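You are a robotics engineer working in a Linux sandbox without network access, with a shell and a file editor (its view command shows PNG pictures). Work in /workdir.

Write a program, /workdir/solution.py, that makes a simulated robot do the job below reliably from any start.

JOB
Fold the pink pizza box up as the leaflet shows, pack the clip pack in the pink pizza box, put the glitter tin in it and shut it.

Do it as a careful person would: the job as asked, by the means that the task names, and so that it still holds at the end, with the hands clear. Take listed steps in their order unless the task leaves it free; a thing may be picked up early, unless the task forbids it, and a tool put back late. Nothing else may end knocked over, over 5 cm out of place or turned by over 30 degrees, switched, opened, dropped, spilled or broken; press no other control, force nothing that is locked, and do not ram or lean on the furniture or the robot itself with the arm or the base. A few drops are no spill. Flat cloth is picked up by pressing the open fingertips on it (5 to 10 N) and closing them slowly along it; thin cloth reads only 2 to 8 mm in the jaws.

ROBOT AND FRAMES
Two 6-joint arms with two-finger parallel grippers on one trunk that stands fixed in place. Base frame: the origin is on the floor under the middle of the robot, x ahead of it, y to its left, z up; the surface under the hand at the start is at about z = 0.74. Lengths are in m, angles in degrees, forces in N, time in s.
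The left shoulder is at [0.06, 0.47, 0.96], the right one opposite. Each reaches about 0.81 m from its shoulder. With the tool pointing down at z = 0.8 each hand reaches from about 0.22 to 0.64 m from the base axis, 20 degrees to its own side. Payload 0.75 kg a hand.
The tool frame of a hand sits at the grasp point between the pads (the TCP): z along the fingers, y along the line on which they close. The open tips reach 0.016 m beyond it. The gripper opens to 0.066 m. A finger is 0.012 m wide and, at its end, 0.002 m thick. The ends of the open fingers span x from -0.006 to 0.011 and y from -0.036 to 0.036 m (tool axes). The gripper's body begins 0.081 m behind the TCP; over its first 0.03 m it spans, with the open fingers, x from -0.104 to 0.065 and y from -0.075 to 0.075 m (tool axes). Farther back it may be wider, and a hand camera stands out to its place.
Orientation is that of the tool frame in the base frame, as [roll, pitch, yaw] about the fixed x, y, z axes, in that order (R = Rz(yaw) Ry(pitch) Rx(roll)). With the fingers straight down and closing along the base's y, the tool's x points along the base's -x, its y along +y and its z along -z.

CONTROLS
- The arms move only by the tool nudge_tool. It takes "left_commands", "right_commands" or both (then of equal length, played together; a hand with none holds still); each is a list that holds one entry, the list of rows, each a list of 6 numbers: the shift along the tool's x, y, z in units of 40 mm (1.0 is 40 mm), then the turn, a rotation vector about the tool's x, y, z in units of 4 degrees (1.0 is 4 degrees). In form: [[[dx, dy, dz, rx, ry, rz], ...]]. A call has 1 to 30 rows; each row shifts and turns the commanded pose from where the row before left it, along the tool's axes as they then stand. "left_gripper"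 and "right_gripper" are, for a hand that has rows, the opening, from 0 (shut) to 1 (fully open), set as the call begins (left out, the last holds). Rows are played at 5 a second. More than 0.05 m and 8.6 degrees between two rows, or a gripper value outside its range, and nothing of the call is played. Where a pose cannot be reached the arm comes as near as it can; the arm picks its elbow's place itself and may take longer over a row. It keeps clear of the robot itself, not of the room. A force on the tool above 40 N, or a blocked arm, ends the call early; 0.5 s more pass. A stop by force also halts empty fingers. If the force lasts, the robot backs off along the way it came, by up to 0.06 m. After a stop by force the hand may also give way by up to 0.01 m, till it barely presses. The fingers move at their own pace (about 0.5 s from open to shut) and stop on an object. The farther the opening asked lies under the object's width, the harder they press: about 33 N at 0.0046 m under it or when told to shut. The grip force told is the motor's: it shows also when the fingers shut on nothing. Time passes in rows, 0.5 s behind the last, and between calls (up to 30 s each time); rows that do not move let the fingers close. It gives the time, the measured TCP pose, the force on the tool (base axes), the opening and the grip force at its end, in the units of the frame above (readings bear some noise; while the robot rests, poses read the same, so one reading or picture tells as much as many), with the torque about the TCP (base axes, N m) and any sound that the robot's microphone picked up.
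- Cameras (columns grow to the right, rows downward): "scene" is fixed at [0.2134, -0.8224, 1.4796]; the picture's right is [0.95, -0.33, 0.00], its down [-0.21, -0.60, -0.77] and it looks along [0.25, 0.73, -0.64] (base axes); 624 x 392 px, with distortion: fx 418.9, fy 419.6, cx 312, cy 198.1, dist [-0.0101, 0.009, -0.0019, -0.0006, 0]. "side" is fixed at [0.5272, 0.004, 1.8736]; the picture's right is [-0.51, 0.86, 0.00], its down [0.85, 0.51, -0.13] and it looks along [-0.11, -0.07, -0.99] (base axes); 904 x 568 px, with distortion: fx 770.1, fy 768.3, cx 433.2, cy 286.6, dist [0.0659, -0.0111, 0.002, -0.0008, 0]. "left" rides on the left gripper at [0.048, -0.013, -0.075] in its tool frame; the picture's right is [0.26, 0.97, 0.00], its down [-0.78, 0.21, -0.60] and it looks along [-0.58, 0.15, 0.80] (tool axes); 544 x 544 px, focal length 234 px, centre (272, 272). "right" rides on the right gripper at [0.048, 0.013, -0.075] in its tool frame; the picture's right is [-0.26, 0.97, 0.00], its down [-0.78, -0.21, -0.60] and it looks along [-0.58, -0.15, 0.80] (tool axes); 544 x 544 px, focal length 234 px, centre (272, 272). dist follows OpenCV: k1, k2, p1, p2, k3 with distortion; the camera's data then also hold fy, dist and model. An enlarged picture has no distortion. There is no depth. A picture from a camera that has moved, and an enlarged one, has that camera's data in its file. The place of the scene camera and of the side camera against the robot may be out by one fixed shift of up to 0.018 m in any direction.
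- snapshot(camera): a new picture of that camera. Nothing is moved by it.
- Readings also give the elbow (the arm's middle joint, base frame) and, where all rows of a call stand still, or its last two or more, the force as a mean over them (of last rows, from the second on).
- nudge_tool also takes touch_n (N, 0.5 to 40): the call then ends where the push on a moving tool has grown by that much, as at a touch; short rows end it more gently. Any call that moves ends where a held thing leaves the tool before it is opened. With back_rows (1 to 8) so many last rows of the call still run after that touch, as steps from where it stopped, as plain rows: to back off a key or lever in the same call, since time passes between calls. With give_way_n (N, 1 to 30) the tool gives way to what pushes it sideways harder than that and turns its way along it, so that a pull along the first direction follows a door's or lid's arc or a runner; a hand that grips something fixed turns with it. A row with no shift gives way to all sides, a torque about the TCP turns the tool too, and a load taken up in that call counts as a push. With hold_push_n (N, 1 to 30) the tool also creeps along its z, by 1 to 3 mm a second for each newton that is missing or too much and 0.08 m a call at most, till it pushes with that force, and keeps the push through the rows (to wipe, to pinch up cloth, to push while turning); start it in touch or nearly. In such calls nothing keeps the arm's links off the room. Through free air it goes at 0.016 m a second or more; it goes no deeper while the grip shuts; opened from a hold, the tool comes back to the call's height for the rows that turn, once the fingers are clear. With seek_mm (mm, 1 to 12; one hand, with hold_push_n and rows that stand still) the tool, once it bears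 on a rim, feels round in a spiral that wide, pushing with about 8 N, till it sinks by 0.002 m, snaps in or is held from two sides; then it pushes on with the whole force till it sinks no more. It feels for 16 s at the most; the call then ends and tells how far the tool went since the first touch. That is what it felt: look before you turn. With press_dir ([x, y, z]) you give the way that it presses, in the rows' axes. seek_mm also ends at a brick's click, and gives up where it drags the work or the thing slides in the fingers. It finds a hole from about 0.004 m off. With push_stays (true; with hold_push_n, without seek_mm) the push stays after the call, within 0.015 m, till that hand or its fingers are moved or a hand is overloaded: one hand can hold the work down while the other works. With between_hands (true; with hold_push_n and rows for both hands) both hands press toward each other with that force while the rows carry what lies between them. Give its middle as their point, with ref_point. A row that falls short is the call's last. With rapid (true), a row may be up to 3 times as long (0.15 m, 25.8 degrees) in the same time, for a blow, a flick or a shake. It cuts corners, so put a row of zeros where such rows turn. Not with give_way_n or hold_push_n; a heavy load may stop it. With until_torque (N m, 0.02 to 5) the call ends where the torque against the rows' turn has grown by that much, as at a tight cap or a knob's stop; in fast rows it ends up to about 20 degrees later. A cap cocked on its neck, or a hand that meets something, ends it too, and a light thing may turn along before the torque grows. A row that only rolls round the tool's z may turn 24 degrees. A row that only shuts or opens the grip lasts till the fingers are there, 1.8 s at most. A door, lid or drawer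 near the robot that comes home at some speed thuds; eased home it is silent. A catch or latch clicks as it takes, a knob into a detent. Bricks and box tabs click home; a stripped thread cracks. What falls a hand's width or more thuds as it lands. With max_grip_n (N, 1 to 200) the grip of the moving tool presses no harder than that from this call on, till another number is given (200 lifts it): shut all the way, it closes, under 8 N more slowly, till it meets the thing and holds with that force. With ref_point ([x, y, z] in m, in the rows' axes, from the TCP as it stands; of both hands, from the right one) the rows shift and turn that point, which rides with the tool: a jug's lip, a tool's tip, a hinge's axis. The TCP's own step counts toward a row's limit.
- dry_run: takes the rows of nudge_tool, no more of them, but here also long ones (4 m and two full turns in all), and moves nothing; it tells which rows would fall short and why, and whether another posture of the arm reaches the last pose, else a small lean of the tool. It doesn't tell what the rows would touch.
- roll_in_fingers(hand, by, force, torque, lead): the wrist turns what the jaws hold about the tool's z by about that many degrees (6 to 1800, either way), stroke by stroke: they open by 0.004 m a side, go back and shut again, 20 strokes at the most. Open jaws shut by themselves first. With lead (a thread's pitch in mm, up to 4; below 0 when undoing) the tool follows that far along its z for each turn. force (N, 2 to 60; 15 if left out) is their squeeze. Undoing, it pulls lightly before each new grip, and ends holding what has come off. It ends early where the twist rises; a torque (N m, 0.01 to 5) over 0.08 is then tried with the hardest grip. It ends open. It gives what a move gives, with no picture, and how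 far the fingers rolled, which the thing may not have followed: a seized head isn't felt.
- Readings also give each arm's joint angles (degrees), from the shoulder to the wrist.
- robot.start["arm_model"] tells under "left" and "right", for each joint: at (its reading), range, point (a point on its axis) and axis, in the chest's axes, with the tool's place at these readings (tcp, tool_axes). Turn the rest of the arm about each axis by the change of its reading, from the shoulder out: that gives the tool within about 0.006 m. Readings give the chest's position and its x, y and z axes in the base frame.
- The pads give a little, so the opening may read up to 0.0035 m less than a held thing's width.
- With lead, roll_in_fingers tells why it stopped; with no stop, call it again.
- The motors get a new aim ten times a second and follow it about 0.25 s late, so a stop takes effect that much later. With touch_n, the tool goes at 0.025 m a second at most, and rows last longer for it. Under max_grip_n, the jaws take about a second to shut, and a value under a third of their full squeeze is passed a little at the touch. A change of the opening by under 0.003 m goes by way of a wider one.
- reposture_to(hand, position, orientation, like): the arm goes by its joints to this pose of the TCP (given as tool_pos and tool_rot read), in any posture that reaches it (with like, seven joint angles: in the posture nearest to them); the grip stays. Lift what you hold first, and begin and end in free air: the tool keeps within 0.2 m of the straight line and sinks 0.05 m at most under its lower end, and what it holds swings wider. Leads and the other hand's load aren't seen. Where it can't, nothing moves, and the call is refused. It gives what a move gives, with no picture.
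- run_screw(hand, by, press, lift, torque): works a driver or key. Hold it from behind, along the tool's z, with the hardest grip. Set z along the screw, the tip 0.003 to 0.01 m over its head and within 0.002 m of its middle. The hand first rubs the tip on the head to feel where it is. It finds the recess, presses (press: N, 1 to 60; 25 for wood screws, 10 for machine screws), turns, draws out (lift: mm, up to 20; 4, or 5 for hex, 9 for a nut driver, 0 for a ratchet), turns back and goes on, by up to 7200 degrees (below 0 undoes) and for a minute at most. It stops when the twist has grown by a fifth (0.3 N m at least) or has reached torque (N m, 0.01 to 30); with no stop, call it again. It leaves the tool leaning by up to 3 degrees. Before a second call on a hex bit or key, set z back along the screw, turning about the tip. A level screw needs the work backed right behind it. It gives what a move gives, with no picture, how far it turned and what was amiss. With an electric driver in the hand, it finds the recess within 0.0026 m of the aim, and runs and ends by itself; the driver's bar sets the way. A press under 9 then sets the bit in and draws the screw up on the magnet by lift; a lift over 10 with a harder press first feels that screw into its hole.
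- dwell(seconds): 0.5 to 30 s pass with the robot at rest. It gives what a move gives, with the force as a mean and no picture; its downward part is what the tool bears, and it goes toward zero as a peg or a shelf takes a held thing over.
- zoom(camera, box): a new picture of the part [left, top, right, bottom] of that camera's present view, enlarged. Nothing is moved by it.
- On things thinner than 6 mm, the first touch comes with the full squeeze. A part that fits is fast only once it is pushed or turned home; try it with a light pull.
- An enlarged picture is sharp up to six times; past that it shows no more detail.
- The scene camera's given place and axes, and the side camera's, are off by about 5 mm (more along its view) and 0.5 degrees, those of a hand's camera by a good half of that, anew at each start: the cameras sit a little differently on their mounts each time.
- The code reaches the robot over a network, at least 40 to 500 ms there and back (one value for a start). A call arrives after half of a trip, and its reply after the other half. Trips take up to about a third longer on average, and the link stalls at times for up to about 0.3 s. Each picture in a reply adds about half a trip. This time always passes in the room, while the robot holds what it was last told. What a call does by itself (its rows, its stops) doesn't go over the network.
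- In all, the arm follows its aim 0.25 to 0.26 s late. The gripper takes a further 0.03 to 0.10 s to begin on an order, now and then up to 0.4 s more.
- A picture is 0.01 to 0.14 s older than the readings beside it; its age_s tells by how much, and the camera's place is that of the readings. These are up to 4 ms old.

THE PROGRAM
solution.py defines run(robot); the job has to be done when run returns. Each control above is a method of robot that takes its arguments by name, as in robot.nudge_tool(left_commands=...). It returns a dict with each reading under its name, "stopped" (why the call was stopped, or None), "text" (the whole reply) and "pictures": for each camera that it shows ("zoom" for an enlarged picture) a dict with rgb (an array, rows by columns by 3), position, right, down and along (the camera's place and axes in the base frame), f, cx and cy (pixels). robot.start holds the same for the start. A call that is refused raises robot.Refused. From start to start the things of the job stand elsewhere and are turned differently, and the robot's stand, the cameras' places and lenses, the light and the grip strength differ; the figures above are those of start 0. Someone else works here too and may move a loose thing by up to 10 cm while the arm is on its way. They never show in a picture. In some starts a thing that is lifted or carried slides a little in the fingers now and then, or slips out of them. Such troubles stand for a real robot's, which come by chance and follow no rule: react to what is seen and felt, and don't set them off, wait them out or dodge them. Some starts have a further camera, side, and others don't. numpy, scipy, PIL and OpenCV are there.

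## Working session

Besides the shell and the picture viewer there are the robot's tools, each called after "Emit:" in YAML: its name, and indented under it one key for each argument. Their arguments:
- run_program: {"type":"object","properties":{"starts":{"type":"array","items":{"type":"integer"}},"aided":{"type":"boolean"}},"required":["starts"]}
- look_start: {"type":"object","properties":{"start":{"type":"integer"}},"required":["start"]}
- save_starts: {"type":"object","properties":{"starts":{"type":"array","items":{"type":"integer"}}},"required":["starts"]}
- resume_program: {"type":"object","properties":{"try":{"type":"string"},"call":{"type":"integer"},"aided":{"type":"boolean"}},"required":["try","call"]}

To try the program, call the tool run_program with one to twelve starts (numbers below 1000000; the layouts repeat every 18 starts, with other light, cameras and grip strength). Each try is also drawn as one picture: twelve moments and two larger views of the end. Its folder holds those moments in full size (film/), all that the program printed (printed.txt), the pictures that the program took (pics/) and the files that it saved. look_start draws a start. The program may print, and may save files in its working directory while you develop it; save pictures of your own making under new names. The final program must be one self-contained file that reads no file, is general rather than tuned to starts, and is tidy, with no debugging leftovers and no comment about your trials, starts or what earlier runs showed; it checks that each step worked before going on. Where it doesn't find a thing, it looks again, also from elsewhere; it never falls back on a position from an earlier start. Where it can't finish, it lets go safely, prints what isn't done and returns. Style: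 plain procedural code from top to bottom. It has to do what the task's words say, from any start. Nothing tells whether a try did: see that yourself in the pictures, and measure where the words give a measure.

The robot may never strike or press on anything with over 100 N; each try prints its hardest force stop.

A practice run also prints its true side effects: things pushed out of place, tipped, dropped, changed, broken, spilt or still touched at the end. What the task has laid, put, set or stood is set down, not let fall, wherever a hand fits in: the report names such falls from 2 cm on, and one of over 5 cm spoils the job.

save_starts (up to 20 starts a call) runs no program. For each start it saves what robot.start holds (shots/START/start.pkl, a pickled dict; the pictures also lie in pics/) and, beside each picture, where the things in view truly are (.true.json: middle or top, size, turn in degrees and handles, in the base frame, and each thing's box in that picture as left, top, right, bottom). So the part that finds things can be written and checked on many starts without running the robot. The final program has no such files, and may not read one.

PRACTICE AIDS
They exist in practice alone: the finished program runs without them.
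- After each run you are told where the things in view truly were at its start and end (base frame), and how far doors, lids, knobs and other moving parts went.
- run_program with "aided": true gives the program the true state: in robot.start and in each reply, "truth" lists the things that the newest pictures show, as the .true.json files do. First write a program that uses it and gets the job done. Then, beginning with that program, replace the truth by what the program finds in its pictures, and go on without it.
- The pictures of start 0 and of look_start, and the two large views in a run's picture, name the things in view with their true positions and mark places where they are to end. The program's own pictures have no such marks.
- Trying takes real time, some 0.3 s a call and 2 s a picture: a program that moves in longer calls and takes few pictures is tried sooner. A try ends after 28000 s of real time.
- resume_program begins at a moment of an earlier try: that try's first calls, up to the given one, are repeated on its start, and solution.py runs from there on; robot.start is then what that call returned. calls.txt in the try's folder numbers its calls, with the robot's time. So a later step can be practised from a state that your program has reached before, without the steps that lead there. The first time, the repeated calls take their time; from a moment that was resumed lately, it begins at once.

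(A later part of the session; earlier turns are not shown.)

```bash
cd /workdir && cat dev/see.py
```

```text
def card_shapes():
    """Each panel as a convex solid (planes, and which of them are pink) and as points along its outline (mm)."""
    outlines = {name: np.array(panel[3], np.float32) for name, panel in PANELS.items()}
    solids, borders = {}, {}

    def sides(outline):
        sense = np.sign(cv2.contourArea(outline, True))
        return [(a, b, sense * unit([b[1] - a[1], a[0] - b[0], 0])) for a, b in zip(outline, np.roll(outline, -1, 0))]

    for name, outline in outlines.items():
        planes, points = [(0, 0, 1, 3, True), (0, 0, -1, 0, True)], []
        for a, b, out in sides(cv2.convexHull(outline[outline[:, 1] < 211])[:, 0]):
            beyond = tuple(map(float, (a + b) / 2 + out[:2] * 0.5))
            hinge = any(cv2.pointPolygonTest(outlines[other], beyond, False) > 0 for other in outlines if other != name)
            planes.append((*out, out[:2] @ a, hinge))
        for a, b, _ in sides(outline):
            length = np.linalg.norm(b - a)
            if length > 8:
                points += [(*(a + (b - a) * s / length), 0, *(b - a) / length, 0) for s in np.linspace(3, length - 3, int(length / 6) + 1)]
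        solids[name], borders[name] = np.array(planes, float), np.array(points, float)
    return solids, borders


SOLIDS, BORDERS = card_shapes()


def camera_pose(hand, shot):
    """Calibrated place and axes (right, down and along, as columns) of the camera that took a picture."""
    (p, R), (p2, R2), mount = chain(hand, shot['q'])[:2], true_pose(hand, shot['q']), ARM[hand]['mount']
    axes = np.column_stack([shot[key] for key in ('right', 'down', 'along')])
    return p2 + R2 @ (R.T @ (shot['position'] - p) + mount[:3]), R2 @ turn(mount[3:]) @ R.T @ axes


def develop(hand, picture):
    """A picture with its camera's pose and three layers: pinkness, brightness and what the black arms hide."""
    shot = dict(picture, q=ARM[hand]['q'].copy(), hand=hand)
    rgb = cv2.GaussianBlur(np.asarray(picture['rgb'], np.float32), (0, 0), 0.6)
    pink, light = rgb @ np.float32([0.6, -1, 0.4]), rgb.mean(2) + 10
    dark = np.uint8((light < 0.42 * np.percentile(light, 75)) & (pink < 0.12 * light))
    hidden = cv2.dilate(cv2.morphologyEx(dark, cv2.MORPH_OPEN, np.ones((7, 7))), np.ones((3, 3)))
    shot.update(layers=np.dstack([pink, light, 1 - np.float32(hidden)]), camera=camera_pose(hand, shot))
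    return shot


def project(shot, camera, points):
    seen = (points - camera[0]) @ camera[1]
    return shot['f'] * seen[..., :2] / np.maximum(seen[..., 2:], 1e-4) + [shot['cx'] - 0.5, shot['cy'] - 0.5]


def sample(image, pixels):
    return cv2.remap(image, np.float32(pixels.clip(-9, 9999)), None, cv2.INTER_LINEAR)


def cast(placed, origin, rays):
    """How far each ray goes till it meets the card, and whether it meets pink there and not a cut edge."""
    depth, pink = np.full(len(rays), np.inf), np.zeros(len(rays), bool)
    for name, (M, t) in placed.items():
        normals = SOLIDS[name][:, :3] @ M.T * 1e6
        slope = normals @ rays.T + 1e-9
        reach = (SOLIDS[name][:, 3] - normals @ (origin - t))[:, None] / slope
        entries = np.where(slope < 0, reach, -np.inf)
        first = entries.max(0)
        hit = (first > 0) & (first < np.minimum(depth, np.where(slope > 0, reach, np.inf).min(0)))
        depth[hit], pink[hit] = first[hit], SOLIDS[name][entries[:, hit].argmax(0), 4] > 0
    return depth, pink


def outline_in(shot, camera, placed, names):
    """Points where pink card should end in a picture: their panel, flat place, pixel and the way out of the pink."""
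    panel, flat, points, alongs = [], [], [], []
    for name in names:
        M, t = placed[name]
        for level in (0, 3):
            panel.append(np.full(len(BORDERS[name]), list(PANELS).index(name)))
            flat.append(BORDERS[name][:, :3] + [0, 0, level])
            points.append(flat[-1] @ M.T + t)
            alongs.append(BORDERS[name][:, 3:] @ M.T)
    panel, flat, points, alongs = map(np.concatenate, (panel, flat, points, alongs))
    pixels = project(shot, camera, points)
    keep = sample(shot['layers'], pixels[None])[0, :, 2] > 0.99
    panel, flat, points, alongs, pixels = panel[keep], flat[keep], points[keep], alongs[keep], pixels[keep]
    normals = (project(shot, camera, points + alongs) - pixels)[:, ::-1] * [1, -1]
    normals /= np.linalg.norm(normals, axis=1)[:, None] + 1e-12
    probes = np.vstack([pixels + normals * k - [shot['cx'] - 0.5, shot['cy'] - 0.5] for k in (-2.2, -0.4, 0.4, 2.2)])
    depth, pink = cast(placed, camera[0], np.c_[probes / shot['f'], np.ones(len(probes))] @ camera[1].T)
    depth, pink = depth.reshape(4, -1), pink.reshape(4, -1)
    keep = ((np.abs(depth[1:3].min(0) - (points - camera[0]) @ camera[1][:, 2]) < 0.006)
            & (pink[0] == pink[1]) & (pink[1] != pink[2]) & (pink[2] == pink[3]))
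    return panel[keep], flat[keep], pixels[keep], (normals * np.where(pink[0], 1, -1)[:, None])[keep]


def find_edges(shot, pixels, normals, span):
    """Along each normal, the offset of the best step from pink to anything else, and whether there is one."""
    if not len(pixels):
        return np.zeros(0), np.zeros(0, bool)
    offsets = np.arange(-span - 3, span + 3.1, 0.5)
    pink, light, clear = np.moveaxis(sample(shot['layers'], pixels[:, None] + normals[:, None] * offsets[:, None]), 2, 0)
    tint = pink / (light + 1)
    inside, outside = tint[:, 1:-11], np.minimum(tint[:, 9:-3], tint[:, 11:-1])
    fall = pink[:, 4:-8] - pink[:, 8:-4]
    good = (inside > 0.045) & (outside < np.minimum(0.6 * inside, 0.14)) & (clear[:, 12:] > 0.5) & (fall > 0.2 * pink[:, 1:-11])
    best = np.argmax(good * fall / (1 + (offsets[6:-6] / span) ** 2), 1).clip(1, fall.shape[1] - 2)
    before, peak, after = (fall[np.arange(len(best)), best + k] for k in (-1, 0, 1))
    fine = np.clip((before - after) / np.minimum(before - 2 * peak + after, -1e-3), -2, 2) / 4
    return offsets[6:-6][best] + fine, good[np.arange(len(best)), best]


def fit(shot, pose, angles, spread, spans, start=None, skip=()):
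    """Match the box to a picture. The unknowns are changes of its pose (3), of the camera (6) and of the hinges."""
    hinges = list(PANELS)[1:]

    def state(x):
        changed = {name: angles.get(name, 0) + change for name, change in zip(hinges, x[9:])}
        return pose + x[:3], changed, (shot['camera'][0] + x[3:6], turn(x[6:9]) @ shot['camera'][1])

    def pixels_at(x):
        here, changed, camera = state(x)
        M, t = (np.array(part)[panel] for part in zip(*frames(here, changed).values()))
        return project(shot, camera, np.einsum('nij,nj->ni', M, flat) + t)

    x = np.zeros(len(spread)) if start is None else start.copy()
    for span in spans:
        here, changed, camera = state(x)
        panel, flat, pixels, normals = outline_in(shot, camera, frames(here, changed), [n for n in PANELS if n not in skip])
        offsets, found = find_edges(shot, pixels, normals, span)
        J = np.column_stack([((pixels_at(x + step * 1e-3) - pixels) * normals).sum(1) * 1e3 for step in np.diag(spread)])
        change = np.zeros(len(x))
        for scale in np.geomspace(span / 2, max(0.6, span / 6), 8):
            weights = found / (1 + ((offsets - J @ change) / scale) ** 2) ** 2 / max(1.5, span / 2) ** 2
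            H = (J.T * weights) @ J + np.eye(len(x))
            change = np.linalg.solve(H, (J.T * weights) @ offsets - x / spread)
        x += change * spread
    matched = found & (np.abs(offsets - J @ change) < 1.5)
    here, changed, camera = state(x)
    return {'x': x, 'pose': here, 'angles': changed, 'camera': camera, 'covariance': np.linalg.inv(H) * np.outer(spread, spread),
            'matched': np.bincount(panel[matched], minlength=len(PANELS)), 'expected': np.bincount(panel, minlength=len(PANELS))}


def family(name):
    """A panel and all that hang on it."""
    return [name] + [member for child in PANELS if PANELS[child][0] == name for member in family(child)]


def best_guess(shot, seen, guesses):
    """Of several settings of some hinges, the one at which what hangs on them matches the picture best."""
    names, scores = sorted({member for name in guesses[0] for member in family(name)}), []
    for guess in guesses:
        placed = frames(seen['pose'], {**seen['angles'], **guess})
        offsets, found = find_edges(shot, *outline_in(shot, seen['camera'], placed, names)[2:], 4)
        scores.append(np.sum(found / (1 + (offsets / 2) ** 2) - 0.3))
    return guesses[int(np.argmax(scores))]


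def track(shot, groups, slack):
    """Fit the box as last seen to a picture; each group holds guesses for hinges that may have moved."""
    angles, loose = dict(BOX['angles']), [name for guesses in groups for name in guesses[0]]
    spread = np.r_[slack, slack, 4 * slack, [0.0007] * 3, [0.003] * 3,
                   [8 if name in loose else 2 if abs(angles.get(name, 0)) > 3 else 0.4 for name in list(PANELS)[1:]]]
    wide, skip = 8 + 1500 * slack, [member for name in loose for member in family(name)]
    best = None
    for spans in ((wide, wide / 2, 5), (5, 3), (2 * wide, wide, wide / 2, 5)):
        seen = fit(shot, BOX['pose'], angles, spread, spans, skip=skip if best is None or len(spans) == 2 else ())
        for guesses in groups:
            for name, angle in best_guess(shot, seen, guesses).items():
                angles[name] = seen['angles'][name] = angle
                seen['x'][8 + list(PANELS).index(name)] = 0
        seen = fit(shot, BOX['pose'], angles, spread, (8, 5, 3, 3), start=seen['x'])
        seen['share'] = seen['matched'].sum() / (seen['expected'].sum() + 5)
        if best is None or seen['share'] > best['share']:
            best = seen
        if best['share'] > 0.85:
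            break
    return best


def plane(xs, ys, height):
    return np.stack(np.meshgrid(xs, ys, [TABLE + height]), -1)[:, :, 0]


def search(shots):
    """Coarse pose of the box anywhere on the table: where its shape covers the pink best."""
    xs, ys, reach = np.arange(-0.4, 1.25, 0.006), np.arange(-1.1, 0.9, 0.006), np.arange(-75, 76) * 0.006
    votes = 0
    for shot in shots:
        pink, light, clear = np.moveaxis(sample(shot['layers'], project(shot, shot['camera'], plane(xs, ys, 0))), 2, 0)
        votes = votes + np.clip(pink / (light + 1) * 20 - 1.5, -1, 1) * clear / len(shots)
    pose, origin = BOX['pose'], shots[0]['camera'][0]
    for _ in range(2):
        rays = (plane(reach, reach, 0).reshape(-1, 3) @ turn([0, 0, pose[2]]).T + [pose[0], pose[1], 0]) - origin
        shape = np.float32(np.isfinite(cast(frames(pose, BOX['angles']), origin, rays)[0])).reshape(len(reach), -1)
        shape = 2 * shape - cv2.dilate(shape, np.ones((11, 11)))
        found = []
        for yaw in range(-90, 91, 3):
            turned = cv2.warpAffine(shape, cv2.getRotationMatrix2D((75, 75), -yaw, 1), shape.shape)
            _, score, _, (i, j) = cv2.minMaxLoc(cv2.matchTemplate(votes, turned, cv2.TM_CCORR))
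            found.append((score, xs[i + 75], ys[j + 75], np.radians(yaw)))
        pose = np.array(max(found)[1:])
    return pose


def calibrate(shots):
    """Fit each arm's joint offsets, its camera's mount and the blank's pose to pictures of the flat blank."""
    spread, measured = np.r_[[1e-6] * 3, [0.02] * 3, [0.1] * 3, [1e-3] * 14], []
    for shot in shots:
        shot['camera'] = camera_pose(shot['hand'], shot)
        seen = fit(shot, BOX['pose'], {}, spread, (45, 30, 20, 12, 8, 5, 3, 3))
        if seen['matched'].sum() > max(60, 0.7 * seen['expected'].sum()):
            noise = seen['covariance'][3:9, 3:9] * 0.05 + np.diag([0.0004] * 3 + [0.001] * 3) ** 2
            measured.append((shot, seen['camera'], np.linalg.inv(np.linalg.cholesky(noise))))
    prior = np.r_[np.tile(np.repeat([0.03, 0.003, 0.005, 0.002, 0.003], [6, 3, 3, 3, 3]), 2), 0.05, 0.05, 0.1]

    def misfit(x):
        for hand, part in zip(HANDS, np.split(x[:36] * prior[:36], 2)):
            ARM[hand].update(offset=part[:6], mount=part[6:12], foot=part[12:])
        shift, spin, errors = np.r_[x[36:38] * prior[36:38], 0], turn([0, 0, x[38] * prior[38]]), [x]
        for shot, (position, axes), weight in measured:
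            p, R = camera_pose(shot['hand'], shot)
            errors.append(weight @ np.r_[p - at(0, 0, 0) - shift - spin @ (position - at(0, 0, 0)), turn_of(R @ (spin @ axes).T)])
        return np.hstack(errors)

    x = least_squares(misfit, np.zeros(39), loss='soft_l1', f_scale=2).x
    errors = np.sqrt(np.mean(misfit(x)[39:].reshape(-1, 6) ** 2, 1))
    BOX['pose'] = BOX['pose'] + x[36:] * prior[36:]
    print('cal', errors, BOX['pose'] * [1000, 1000, 57.3])
    return min(sum(error < 2 and shot['hand'] == hand for error, (shot, _, _) in zip(errors, measured)) for hand in HANDS)


# Half the size of its top (mm), and its print as discs: place along the thing, radius and colour.
GOODS = {'clip pack': ((55, 25), [(0, 70, (205, 222, 212)), (-17.5, 12.5, (155, 125, 200)), (11, 12.5, (230, 232, 228)),
                                  (39.5, 12.5, (220, 118, 152))]),
         'glitter tin': ((26, 26), [(0, 25, (225, 180, 200)), (7, 8.5, (205, 70, 120))])}


def tints(rgb):
    return np.float32(rgb) @ np.float32([[0, 1, 0], [0.9, -1.5, 0.6], [-1, 0, 1]]).T


def drawing(name, yaw, pitch):
    """What a thing's top looks like from above, and the part of the drawing that it and its rim fill."""
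    (length, width), discs = GOODS[name]
    reach = np.arange(-(length + 10) // pitch, (length + 10) // pitch + 1) * pitch
    along, across = np.moveaxis((np.stack(np.meshgrid(reach, reach, [0]), -1)[:, :, 0] @ about(EZ, yaw))[..., :2], 2, 0)
    image = np.full(along.shape + (3,), 95.0)
    for place, radius, colour in discs:
        inside = np.minimum(radius - np.hypot(along - place, across), np.minimum(length - np.abs(along), width - np.abs(across)))
        image += np.clip(inside / pitch / 1.5 + 0.5, 0, 1)[..., None] * (colour - image)
    rim = (np.abs(along) < length + 3) & (np.abs(across) < width + 3) & (np.hypot(along, across) < discs[0][1] + 3)
    return tints(image), np.float32(rim)


def find_good(shot, name, centre, radius):
    """The middle and the heading of a thing that lies within this radius of a point, or None."""
    yaws = np.arange(0, 360, 8 if name == 'clip pack' else 30)
    for pitch in (3, 1):
        reach = np.arange(-radius - 0.07, radius + 0.07, pitch / 1000)
        pixels = project(shot, shot['camera'], plane(centre[0] + reach, centre[1] + reach, 0.0235))
        top, found = tints(sample(shot['rgb'], pixels)), []
        for yaw in yaws:
            image, rim = drawing(name, yaw, pitch)
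            image = (image - np.average(image, (0, 1), np.dstack([rim] * 3))) * rim[..., None]
            sums, squares = (cv2.filter2D(layer, -1, rim) for layer in (top, (top ** 2).sum(2)))
            match = sum(cv2.filter2D(top[..., k], -1, image[..., k]) for k in range(3))
            power = np.abs(squares - (sums ** 2).sum(2) / rim.sum()) + 300 * rim.sum()
            _, score, _, (i, j) = cv2.minMaxLoc(match / np.sqrt(power * (image ** 2).sum()))
            found.append((score, centre[0] + reach[i], centre[1] + reach[j], yaw))
        score, *centre, yaw = max(found)
        radius, yaws = 0.006, yaw + (yaws[1] - yaws[0]) * np.linspace(-1, 1, 11)
    WORLD['score'] = score
    return (np.r_[centre, TABLE], yaw) if score > 0.6 else None
```

```bash
cd /workdir && cat tools/fake.py tools/trk.py tools/tc.py tools/tg.py lg.sh s.sh tools/ed.py tools/m.py
```

```text
# kinematic stand-in: catches reach errors and typos before a real run
import sys,pickle,json,runpy,os,numpy as np
from scipy.spatial.transform import Rotation
n=int(sys.argv[1]) if len(sys.argv)>1 else 17
os.makedirs('/tmp/fake',exist_ok=True); os.chdir('/tmp/fake')
S={}; exec(compile(open('/workdir/solution.py').read(),'solution.py','exec'),S)
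class R:
    fake=True
    class Refused(Exception): pass
    def __init__(s):
        s.start=pickle.load(open(f'/workdir/shots/{n}/start.pkl','rb'))
        s.start['truth']=json.load(open(f'/workdir/shots/{n}/pics/000_side.true.json'))['things']; s.w={'left':.066,'right':.066}; s.t=0; s.calls=0
    def rep(s,**k):
        r=dict(s.start); r.update(stopped=None,text='',time=s.t); s.calls+=1
        for h in S['HANDS']:
            q=k.get(h,S['ARM'][h]['aim']); p,M=S['chain'](h,q)[:2]
            r[h+'_tool_pos']=p-M@S['TIP']; r[h+'_tool_rot']=Rotation.from_matrix(M).as_euler('xyz',degrees=True); r[h+'_joint angles']=np.insert(np.degrees(q),2,0); r[h+'_gripper_width']=s.w[h]
        return r
    def reposture_to(s,hand,position,orientation,like): s.t+=1.5; return s.rep(**{hand:np.radians(np.delete(like,2))})
    def nudge_tool(s,**k):
        for h in S['HANDS']:
            if h+'_commands' in k:
                a=np.array(k[h+'_commands'][0]); m=len(a); f=3 if k.get('rapid') else 1
                assert (np.linalg.norm(a[:,:3],axis=1)*.04).max()<.05*f and (np.linalg.norm(a[:,3:],axis=1)*4).max()<8.6*f,('row too long',h,np.abs(a).max(0))
            if h+'_gripper' in k: s.w[h]=k[h+'_gripper']*.066+(.01 if k.get('max_grip_n',200)<200 else 0)
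        f=sys._getframe()
        while f and f.f_code.co_name!='stroke': f=f.f_back
        if f and k.get('max_grip_n',200)<200: s.w[f.f_locals['hand']]=f.f_locals['steps'][f.f_locals.get('done',0)][2]
        s.t+=m*.2+.7; return s.rep()
    def dwell(s,seconds): s.t+=seconds; return s.rep()
    def snapshot(s,camera): return {'pictures':{camera:s.start['pictures'][camera]}}
    def zoom(s,camera,box): return {'pictures':{'zoom':s.start['pictures'][camera]}}
from scipy.spatial import cKDTree
import cv2,traceback
def grid(x,y,z,d=12):
    g=np.stack(np.meshgrid(*[np.linspace(a,b,int(abs(b-a)/d)+2) for a,b in(x,y,z)]),-1).reshape(-1,3); return g*[1,1,-1]/1000
BODY=np.vstack([grid((-30,25),(-76,76),(88,117)),grid((25,62),(-28,28),(88,112)),grid((-125,-45),(-27,27),(110,155)),grid((-45,32),(-32,32),(117,216))])
def fing(w):
    return np.array([(x,s*y,-b) for b in range(25,90,8) for x in(max(-31,-5-.384*b),0,min(24,5+.22*b)) for y in(w*500+.1*b,w*500+min(26,2+.41*b)) for s in(1,-1)])/1000
PP={}
for k,v in S['PANELS'].items():
    P=np.array(v[3],np.float32); g=np.stack(np.meshgrid(*[np.linspace(a,b,int((b-a)/7)+2) for a,b in zip(P.min(0),P.max(0))]),-1).reshape(-1,2)
    g=np.array([q for q in g if cv2.pointPolygonTest(P,tuple(map(float,q)),True)>-.1]); PP[k]=np.c_[g,np.full(len(g),1.5)]
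WARN={}
def check(qs,ws):
    F=S['frames'](S['BOX']['pose'],S['BOX']['angles']); T=cKDTree(np.vstack([PP[k]@F[k][0].T+F[k][1] for k in PP]))
    where='>'.join('%s:%d'%(f.name,f.lineno) if i==0 else f.name for i,f in enumerate([f for f in traceback.extract_stack() if f.filename=='solution.py' and f.name not in('run','stages','move','follow')][::-1]))
    def warn(k,d,lim):
        if d<lim: WARN[(where,k)]=min(d,WARN.get((where,k),9))
    for i in range(max(map(len,qs.values()))):
        C={}
        for h in S['HANDS']:
            p,M=S['true_pose'](h,qs[h][min(i,len(qs[h])-1)] if h in qs else S['ARM'][h]['aim']); B=BODY@M.T+p; C[h]=np.vstack([B,fing(ws[h])@M.T+p])
            if h in qs:
                warn(h+' table',B[:,2].min()-.74,.028); warn(h+' card',T.query(B)[0].min(),.012)
                warn(h+' robot',np.maximum(C[h][:,0]-.156,C[h][:,2]-.90).min(),.01)
                warn(h+' leaflet',((.53+(C[h][:,2]-.74)*.7-C[h][:,0])*.82).min(),.0)
        warn('hands',cKDTree(C['left']).query(C['right'])[0].min(),.03)
_play,_jump=S['play'],S['jump']
def play(paths,grip=None,*a,**k): check(paths,{**r.w,**(grip or {})}); return _play(paths,grip,*a,**k)
def jump(h,q): check({h:np.linspace(S['ARM'][h]['aim'],q,15)},r.w); return _jump(h,q)
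S['play'],S['jump']=play,jump
import atexit; atexit.register(lambda:[print('  %s %s %.0f'%(k[0],k[1],v*1000)) for k,v in WARN.items()])
r=R(); S['run'](r); print('fake ok t=%.0f calls=%d'%(r.t,r.calls))
import pickle,glob,sys,os,time,builtins
os.chdir('/tmp'); W='/workdir/'
for f in ('arm','box','see'): exec(open(W+'dev/%s.py'%f).read())
RESUME=None; exec(open(W+'dev/dbg.py').read()); print=builtins.print
def draw(shot,seen,name):
    im=cv2.resize(shot['rgb'][...,::-1].copy(),None,fx=2,fy=2); pl,fl,px,n=outline_in(shot,seen['camera'],frames(seen['pose'],seen['angles']),list(PANELS)); o,f=find_edges(shot,px,n,3)
    for p,a,b in zip(px,o,f): cv2.circle(im,tuple(np.round((p*2+.5)*16).astype(int).tolist()),24,(0,255,0) if b and abs(a)<1.5 else (255,0,0),-1,cv2.LINE_AA,4)
    cv2.putText(im,name,(5,30),0,1,(0,255,255),2); return im
if __name__=='__main__':
  rng=np.random.default_rng(0); ims=[]; want=sys.argv[2:]
  for d in sorted(glob.glob(W+'runs/'+sys.argv[1])):
    for f in sorted(glob.glob(d+'/snap*.pkl')):
        kw,pics,truth,A,B=pickle.load(open(f,'rb')); h=kw['camera']
        if h not in HANDS or int(f[-7:-4])<27 or A[h]['width']<.06 or (want and f[-7:-4] not in want): continue
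        ARM.update(A); p,a=true_state(truth,B['angles'])
        if p is None: continue
        loose={k:((0,100) if k not in('top','inner','lid') else (0,100)) for k in PANELS if abs(a.get(k,0)-B['angles'].get(k,0))>5}
        BOX['pose']=B['pose']+rng.normal(size=3)*[.002,.002,.005]; BOX['angles']=dict(B['angles'])
        if len(loose)>1:
            for k in loose: BOX['angles'][k]=a[k]+rng.normal()*3; loose[k]=(BOX['angles'][k]-12,BOX['angles'][k]+12)
        t=time.time(); shot=develop(h,pics[h]); s=track(shot,loose,.005); sd=np.sqrt(np.diag(s['covariance'])); N=list(PANELS)
        e=s['pose']-p
        print(d[-2:],f[-7:-4],h[0],'%3d/%3d'%(s['matched'].sum(),s['expected'].sum()),'e %.1f %.1f %.1f sd %.1f %.1f'%(e[0]*1e3,e[1]*1e3,np.degrees(e[2]),sd[0]*1e3,sd[1]*1e3),' '.join('%s %.0f%+.1f~%.1f'%(ab(k),a.get(k,0),s['angles'][k]-a.get(k,0),sd[8+N.index(k)]) for k in N[1:] if k in loose or abs(s['angles'][k]-a.get(k,0))>2.5),'%.1fs'%(time.time()-t) if want else '')
        if want: ims.append(draw(shot,s,f[-7:-4]))
  if ims:
    sys.path.insert(0,W+'tools'); from mont import mont; cv2.imwrite(W+'view/a.png',mont(ims,min(2,len(ims)),900))
import sys,json; a=sys.argv[1]; sys.argv=['x']; exec(open('/workdir/tools/trk.py').read().split("if __name__")[0])
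for d in sorted(glob.glob(W+'runs/'+a)):
    shots=[]; fs=sorted(glob.glob(d+'/snap*.pkl')); ref=pickle.load(open(fs[12],'rb'))[3]
    for f in fs[:12]:
        kw,pics,truth,A,B=pickle.load(open(f,'rb')); ARM.update(A); h=kw['camera']; shots.append(develop(h,pics[h]))
    true=B['pose']; BOX.update(pose=np.array([.36,-.1,0]),angles={}); t=time.time(); BOX['pose']=search(shots); print(d[-7:],'search err',(BOX['pose']-true)*[1000,1000,57.3],'%.1fs'%(time.time()-t))
    n=[calibrate(shots) for _ in range(2)]; print(n,'err',(BOX['pose']-true)*[1000,1000,57.3],'%.1fs'%(time.time()-t),end=' ')
    for h in HANDS:
      for uv in ((0,100),(100,-270) if h=='right' else (0,400)):
        p=at(*uv,5); q=posture(h,(p,leaning(h,p,20))); mine=ARM[h]; ARM[h]=ref[h]; p2=true_pose(h,q)[0]; ARM[h]=mine; keep=BOX['pose']; BOX['pose']=true; print(h[0],local(p2)-[*uv,5],end=' '); BOX['pose']=keep
    print()
import sys,json; sys.argv=['x']; exec(open('/workdir/tools/trk.py').read().split("if __name__")[0])
def test(tag,shot,truth):
    o=tag
    for name in GOODS:
        t=[x for x in truth if x['name']==name]; t0=time.time(); r=find_good(shot,name,(.42,.13),.3); o+=' | %s s%.2f'%(name[:4],WORLD['score'])
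        if r and t: o+=' e%.0f,%.0f'%tuple((r[0][:2]-t[0]['centre'][:2])*1000)+(' y%.0f'%((r[1]-t[0]['yaw']-90+180)%360-180) if name[0]=='c' else '')
        elif t: o+=' MISS %s'%project(shot,shot['camera'],np.array(t[0]['centre'])).round()
        elif r: o+=' FALSE'
    return o
out=[]
for s in sorted(map(int,os.listdir(W+'shots'))):
    class R: start=pickle.load(open(W+f'shots/{s}/start.pkl','rb'))
    set_up(R); out.append(test(str(s),develop('left',R.start['pictures']['left']),json.load(open(W+f'shots/{s}/pics/000_left.true.json'))['things']))
for d in sorted(glob.glob(W+'runs/034*')):
    for f in [f for f in sorted(glob.glob(d+'/snap*.pkl')) if pickle.load(open(f,'rb'))[0]['camera']=='left'][-4:-2]:
        kw,pics,truth,A,B=pickle.load(open(f,'rb')); ARM.update(A); out.append(test(d[-2:]+f[-7:-4],develop('left',pics['left']),truth))
for i in range(0,len(out),2): print('   ||   '.join(out[i:i+2]))
#!/bin/bash
cd /workdir; date; n=$(ls runs | tail -1 | cut -d_ -f1); for d in runs/${n}_*; do echo $d; tail -5 $d/printed.txt | cut -c1-200; grep -v ' off \[' $d/log.txt | cut -c1-${1:-170}; done
#!/bin/bash
cd /workdir; O=${OUT:-/tmp/fake}; mkdir -p $O; cat dev/arm.py dev/box.py dev/dbg.py dev/cal0.py dev/moves.py dev/$1.py > $O/sol.py; echo RESUME=None >> $O/sol.py; SOL=$O/sol.py OMP_NUM_THREADS=1 python3 tools/sim.py 2>&1 | tail -${TL:-70}
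class Ed:
    def __init__(s,f): s.f='/workdir/'+f; s.s=open(s.f).read()
    def rep(s,a,b):
        assert a in s.s,a
        s.s=s.s.replace(a,b); return s.save()
    def sub(s,name,text):
        a=s.s.index('def '+name+'('); import re; m=re.search(r'\n\n\n(?=\S)',s.s[a:]); b=a+m.end() if m else len(s.s)
        s.s=s.s[:a]+(text.strip('\n')+'\n\n\n' if text.strip() else '')+s.s[b:]; return s.save()
    def save(s): open(s.f,'w').write(s.s); return s
import sys,glob,cv2; sys.path.insert(0,'tools'); from mont import mont
a=sys.argv[1:]; d=sorted(glob.glob('runs/*'))[-1]
if a[0].startswith('runs/'): d=a.pop(0)
cols=int(a.pop(0)); w=int(a.pop(0)); fs=[]
for k in a: fs+=sorted(glob.glob(f'{d}/pics/{k}*.png')) or sorted(glob.glob(f'{d}/{k}*.png'))
ims=[]
for f in fs:
    im=cv2.imread(f); cv2.putText(im,f.split('/')[-1][:-4],(5,22),0,.7,(0,255,255),2); ims.append(im)
cv2.imwrite('view/a.png',mont(ims,cols,w))
```

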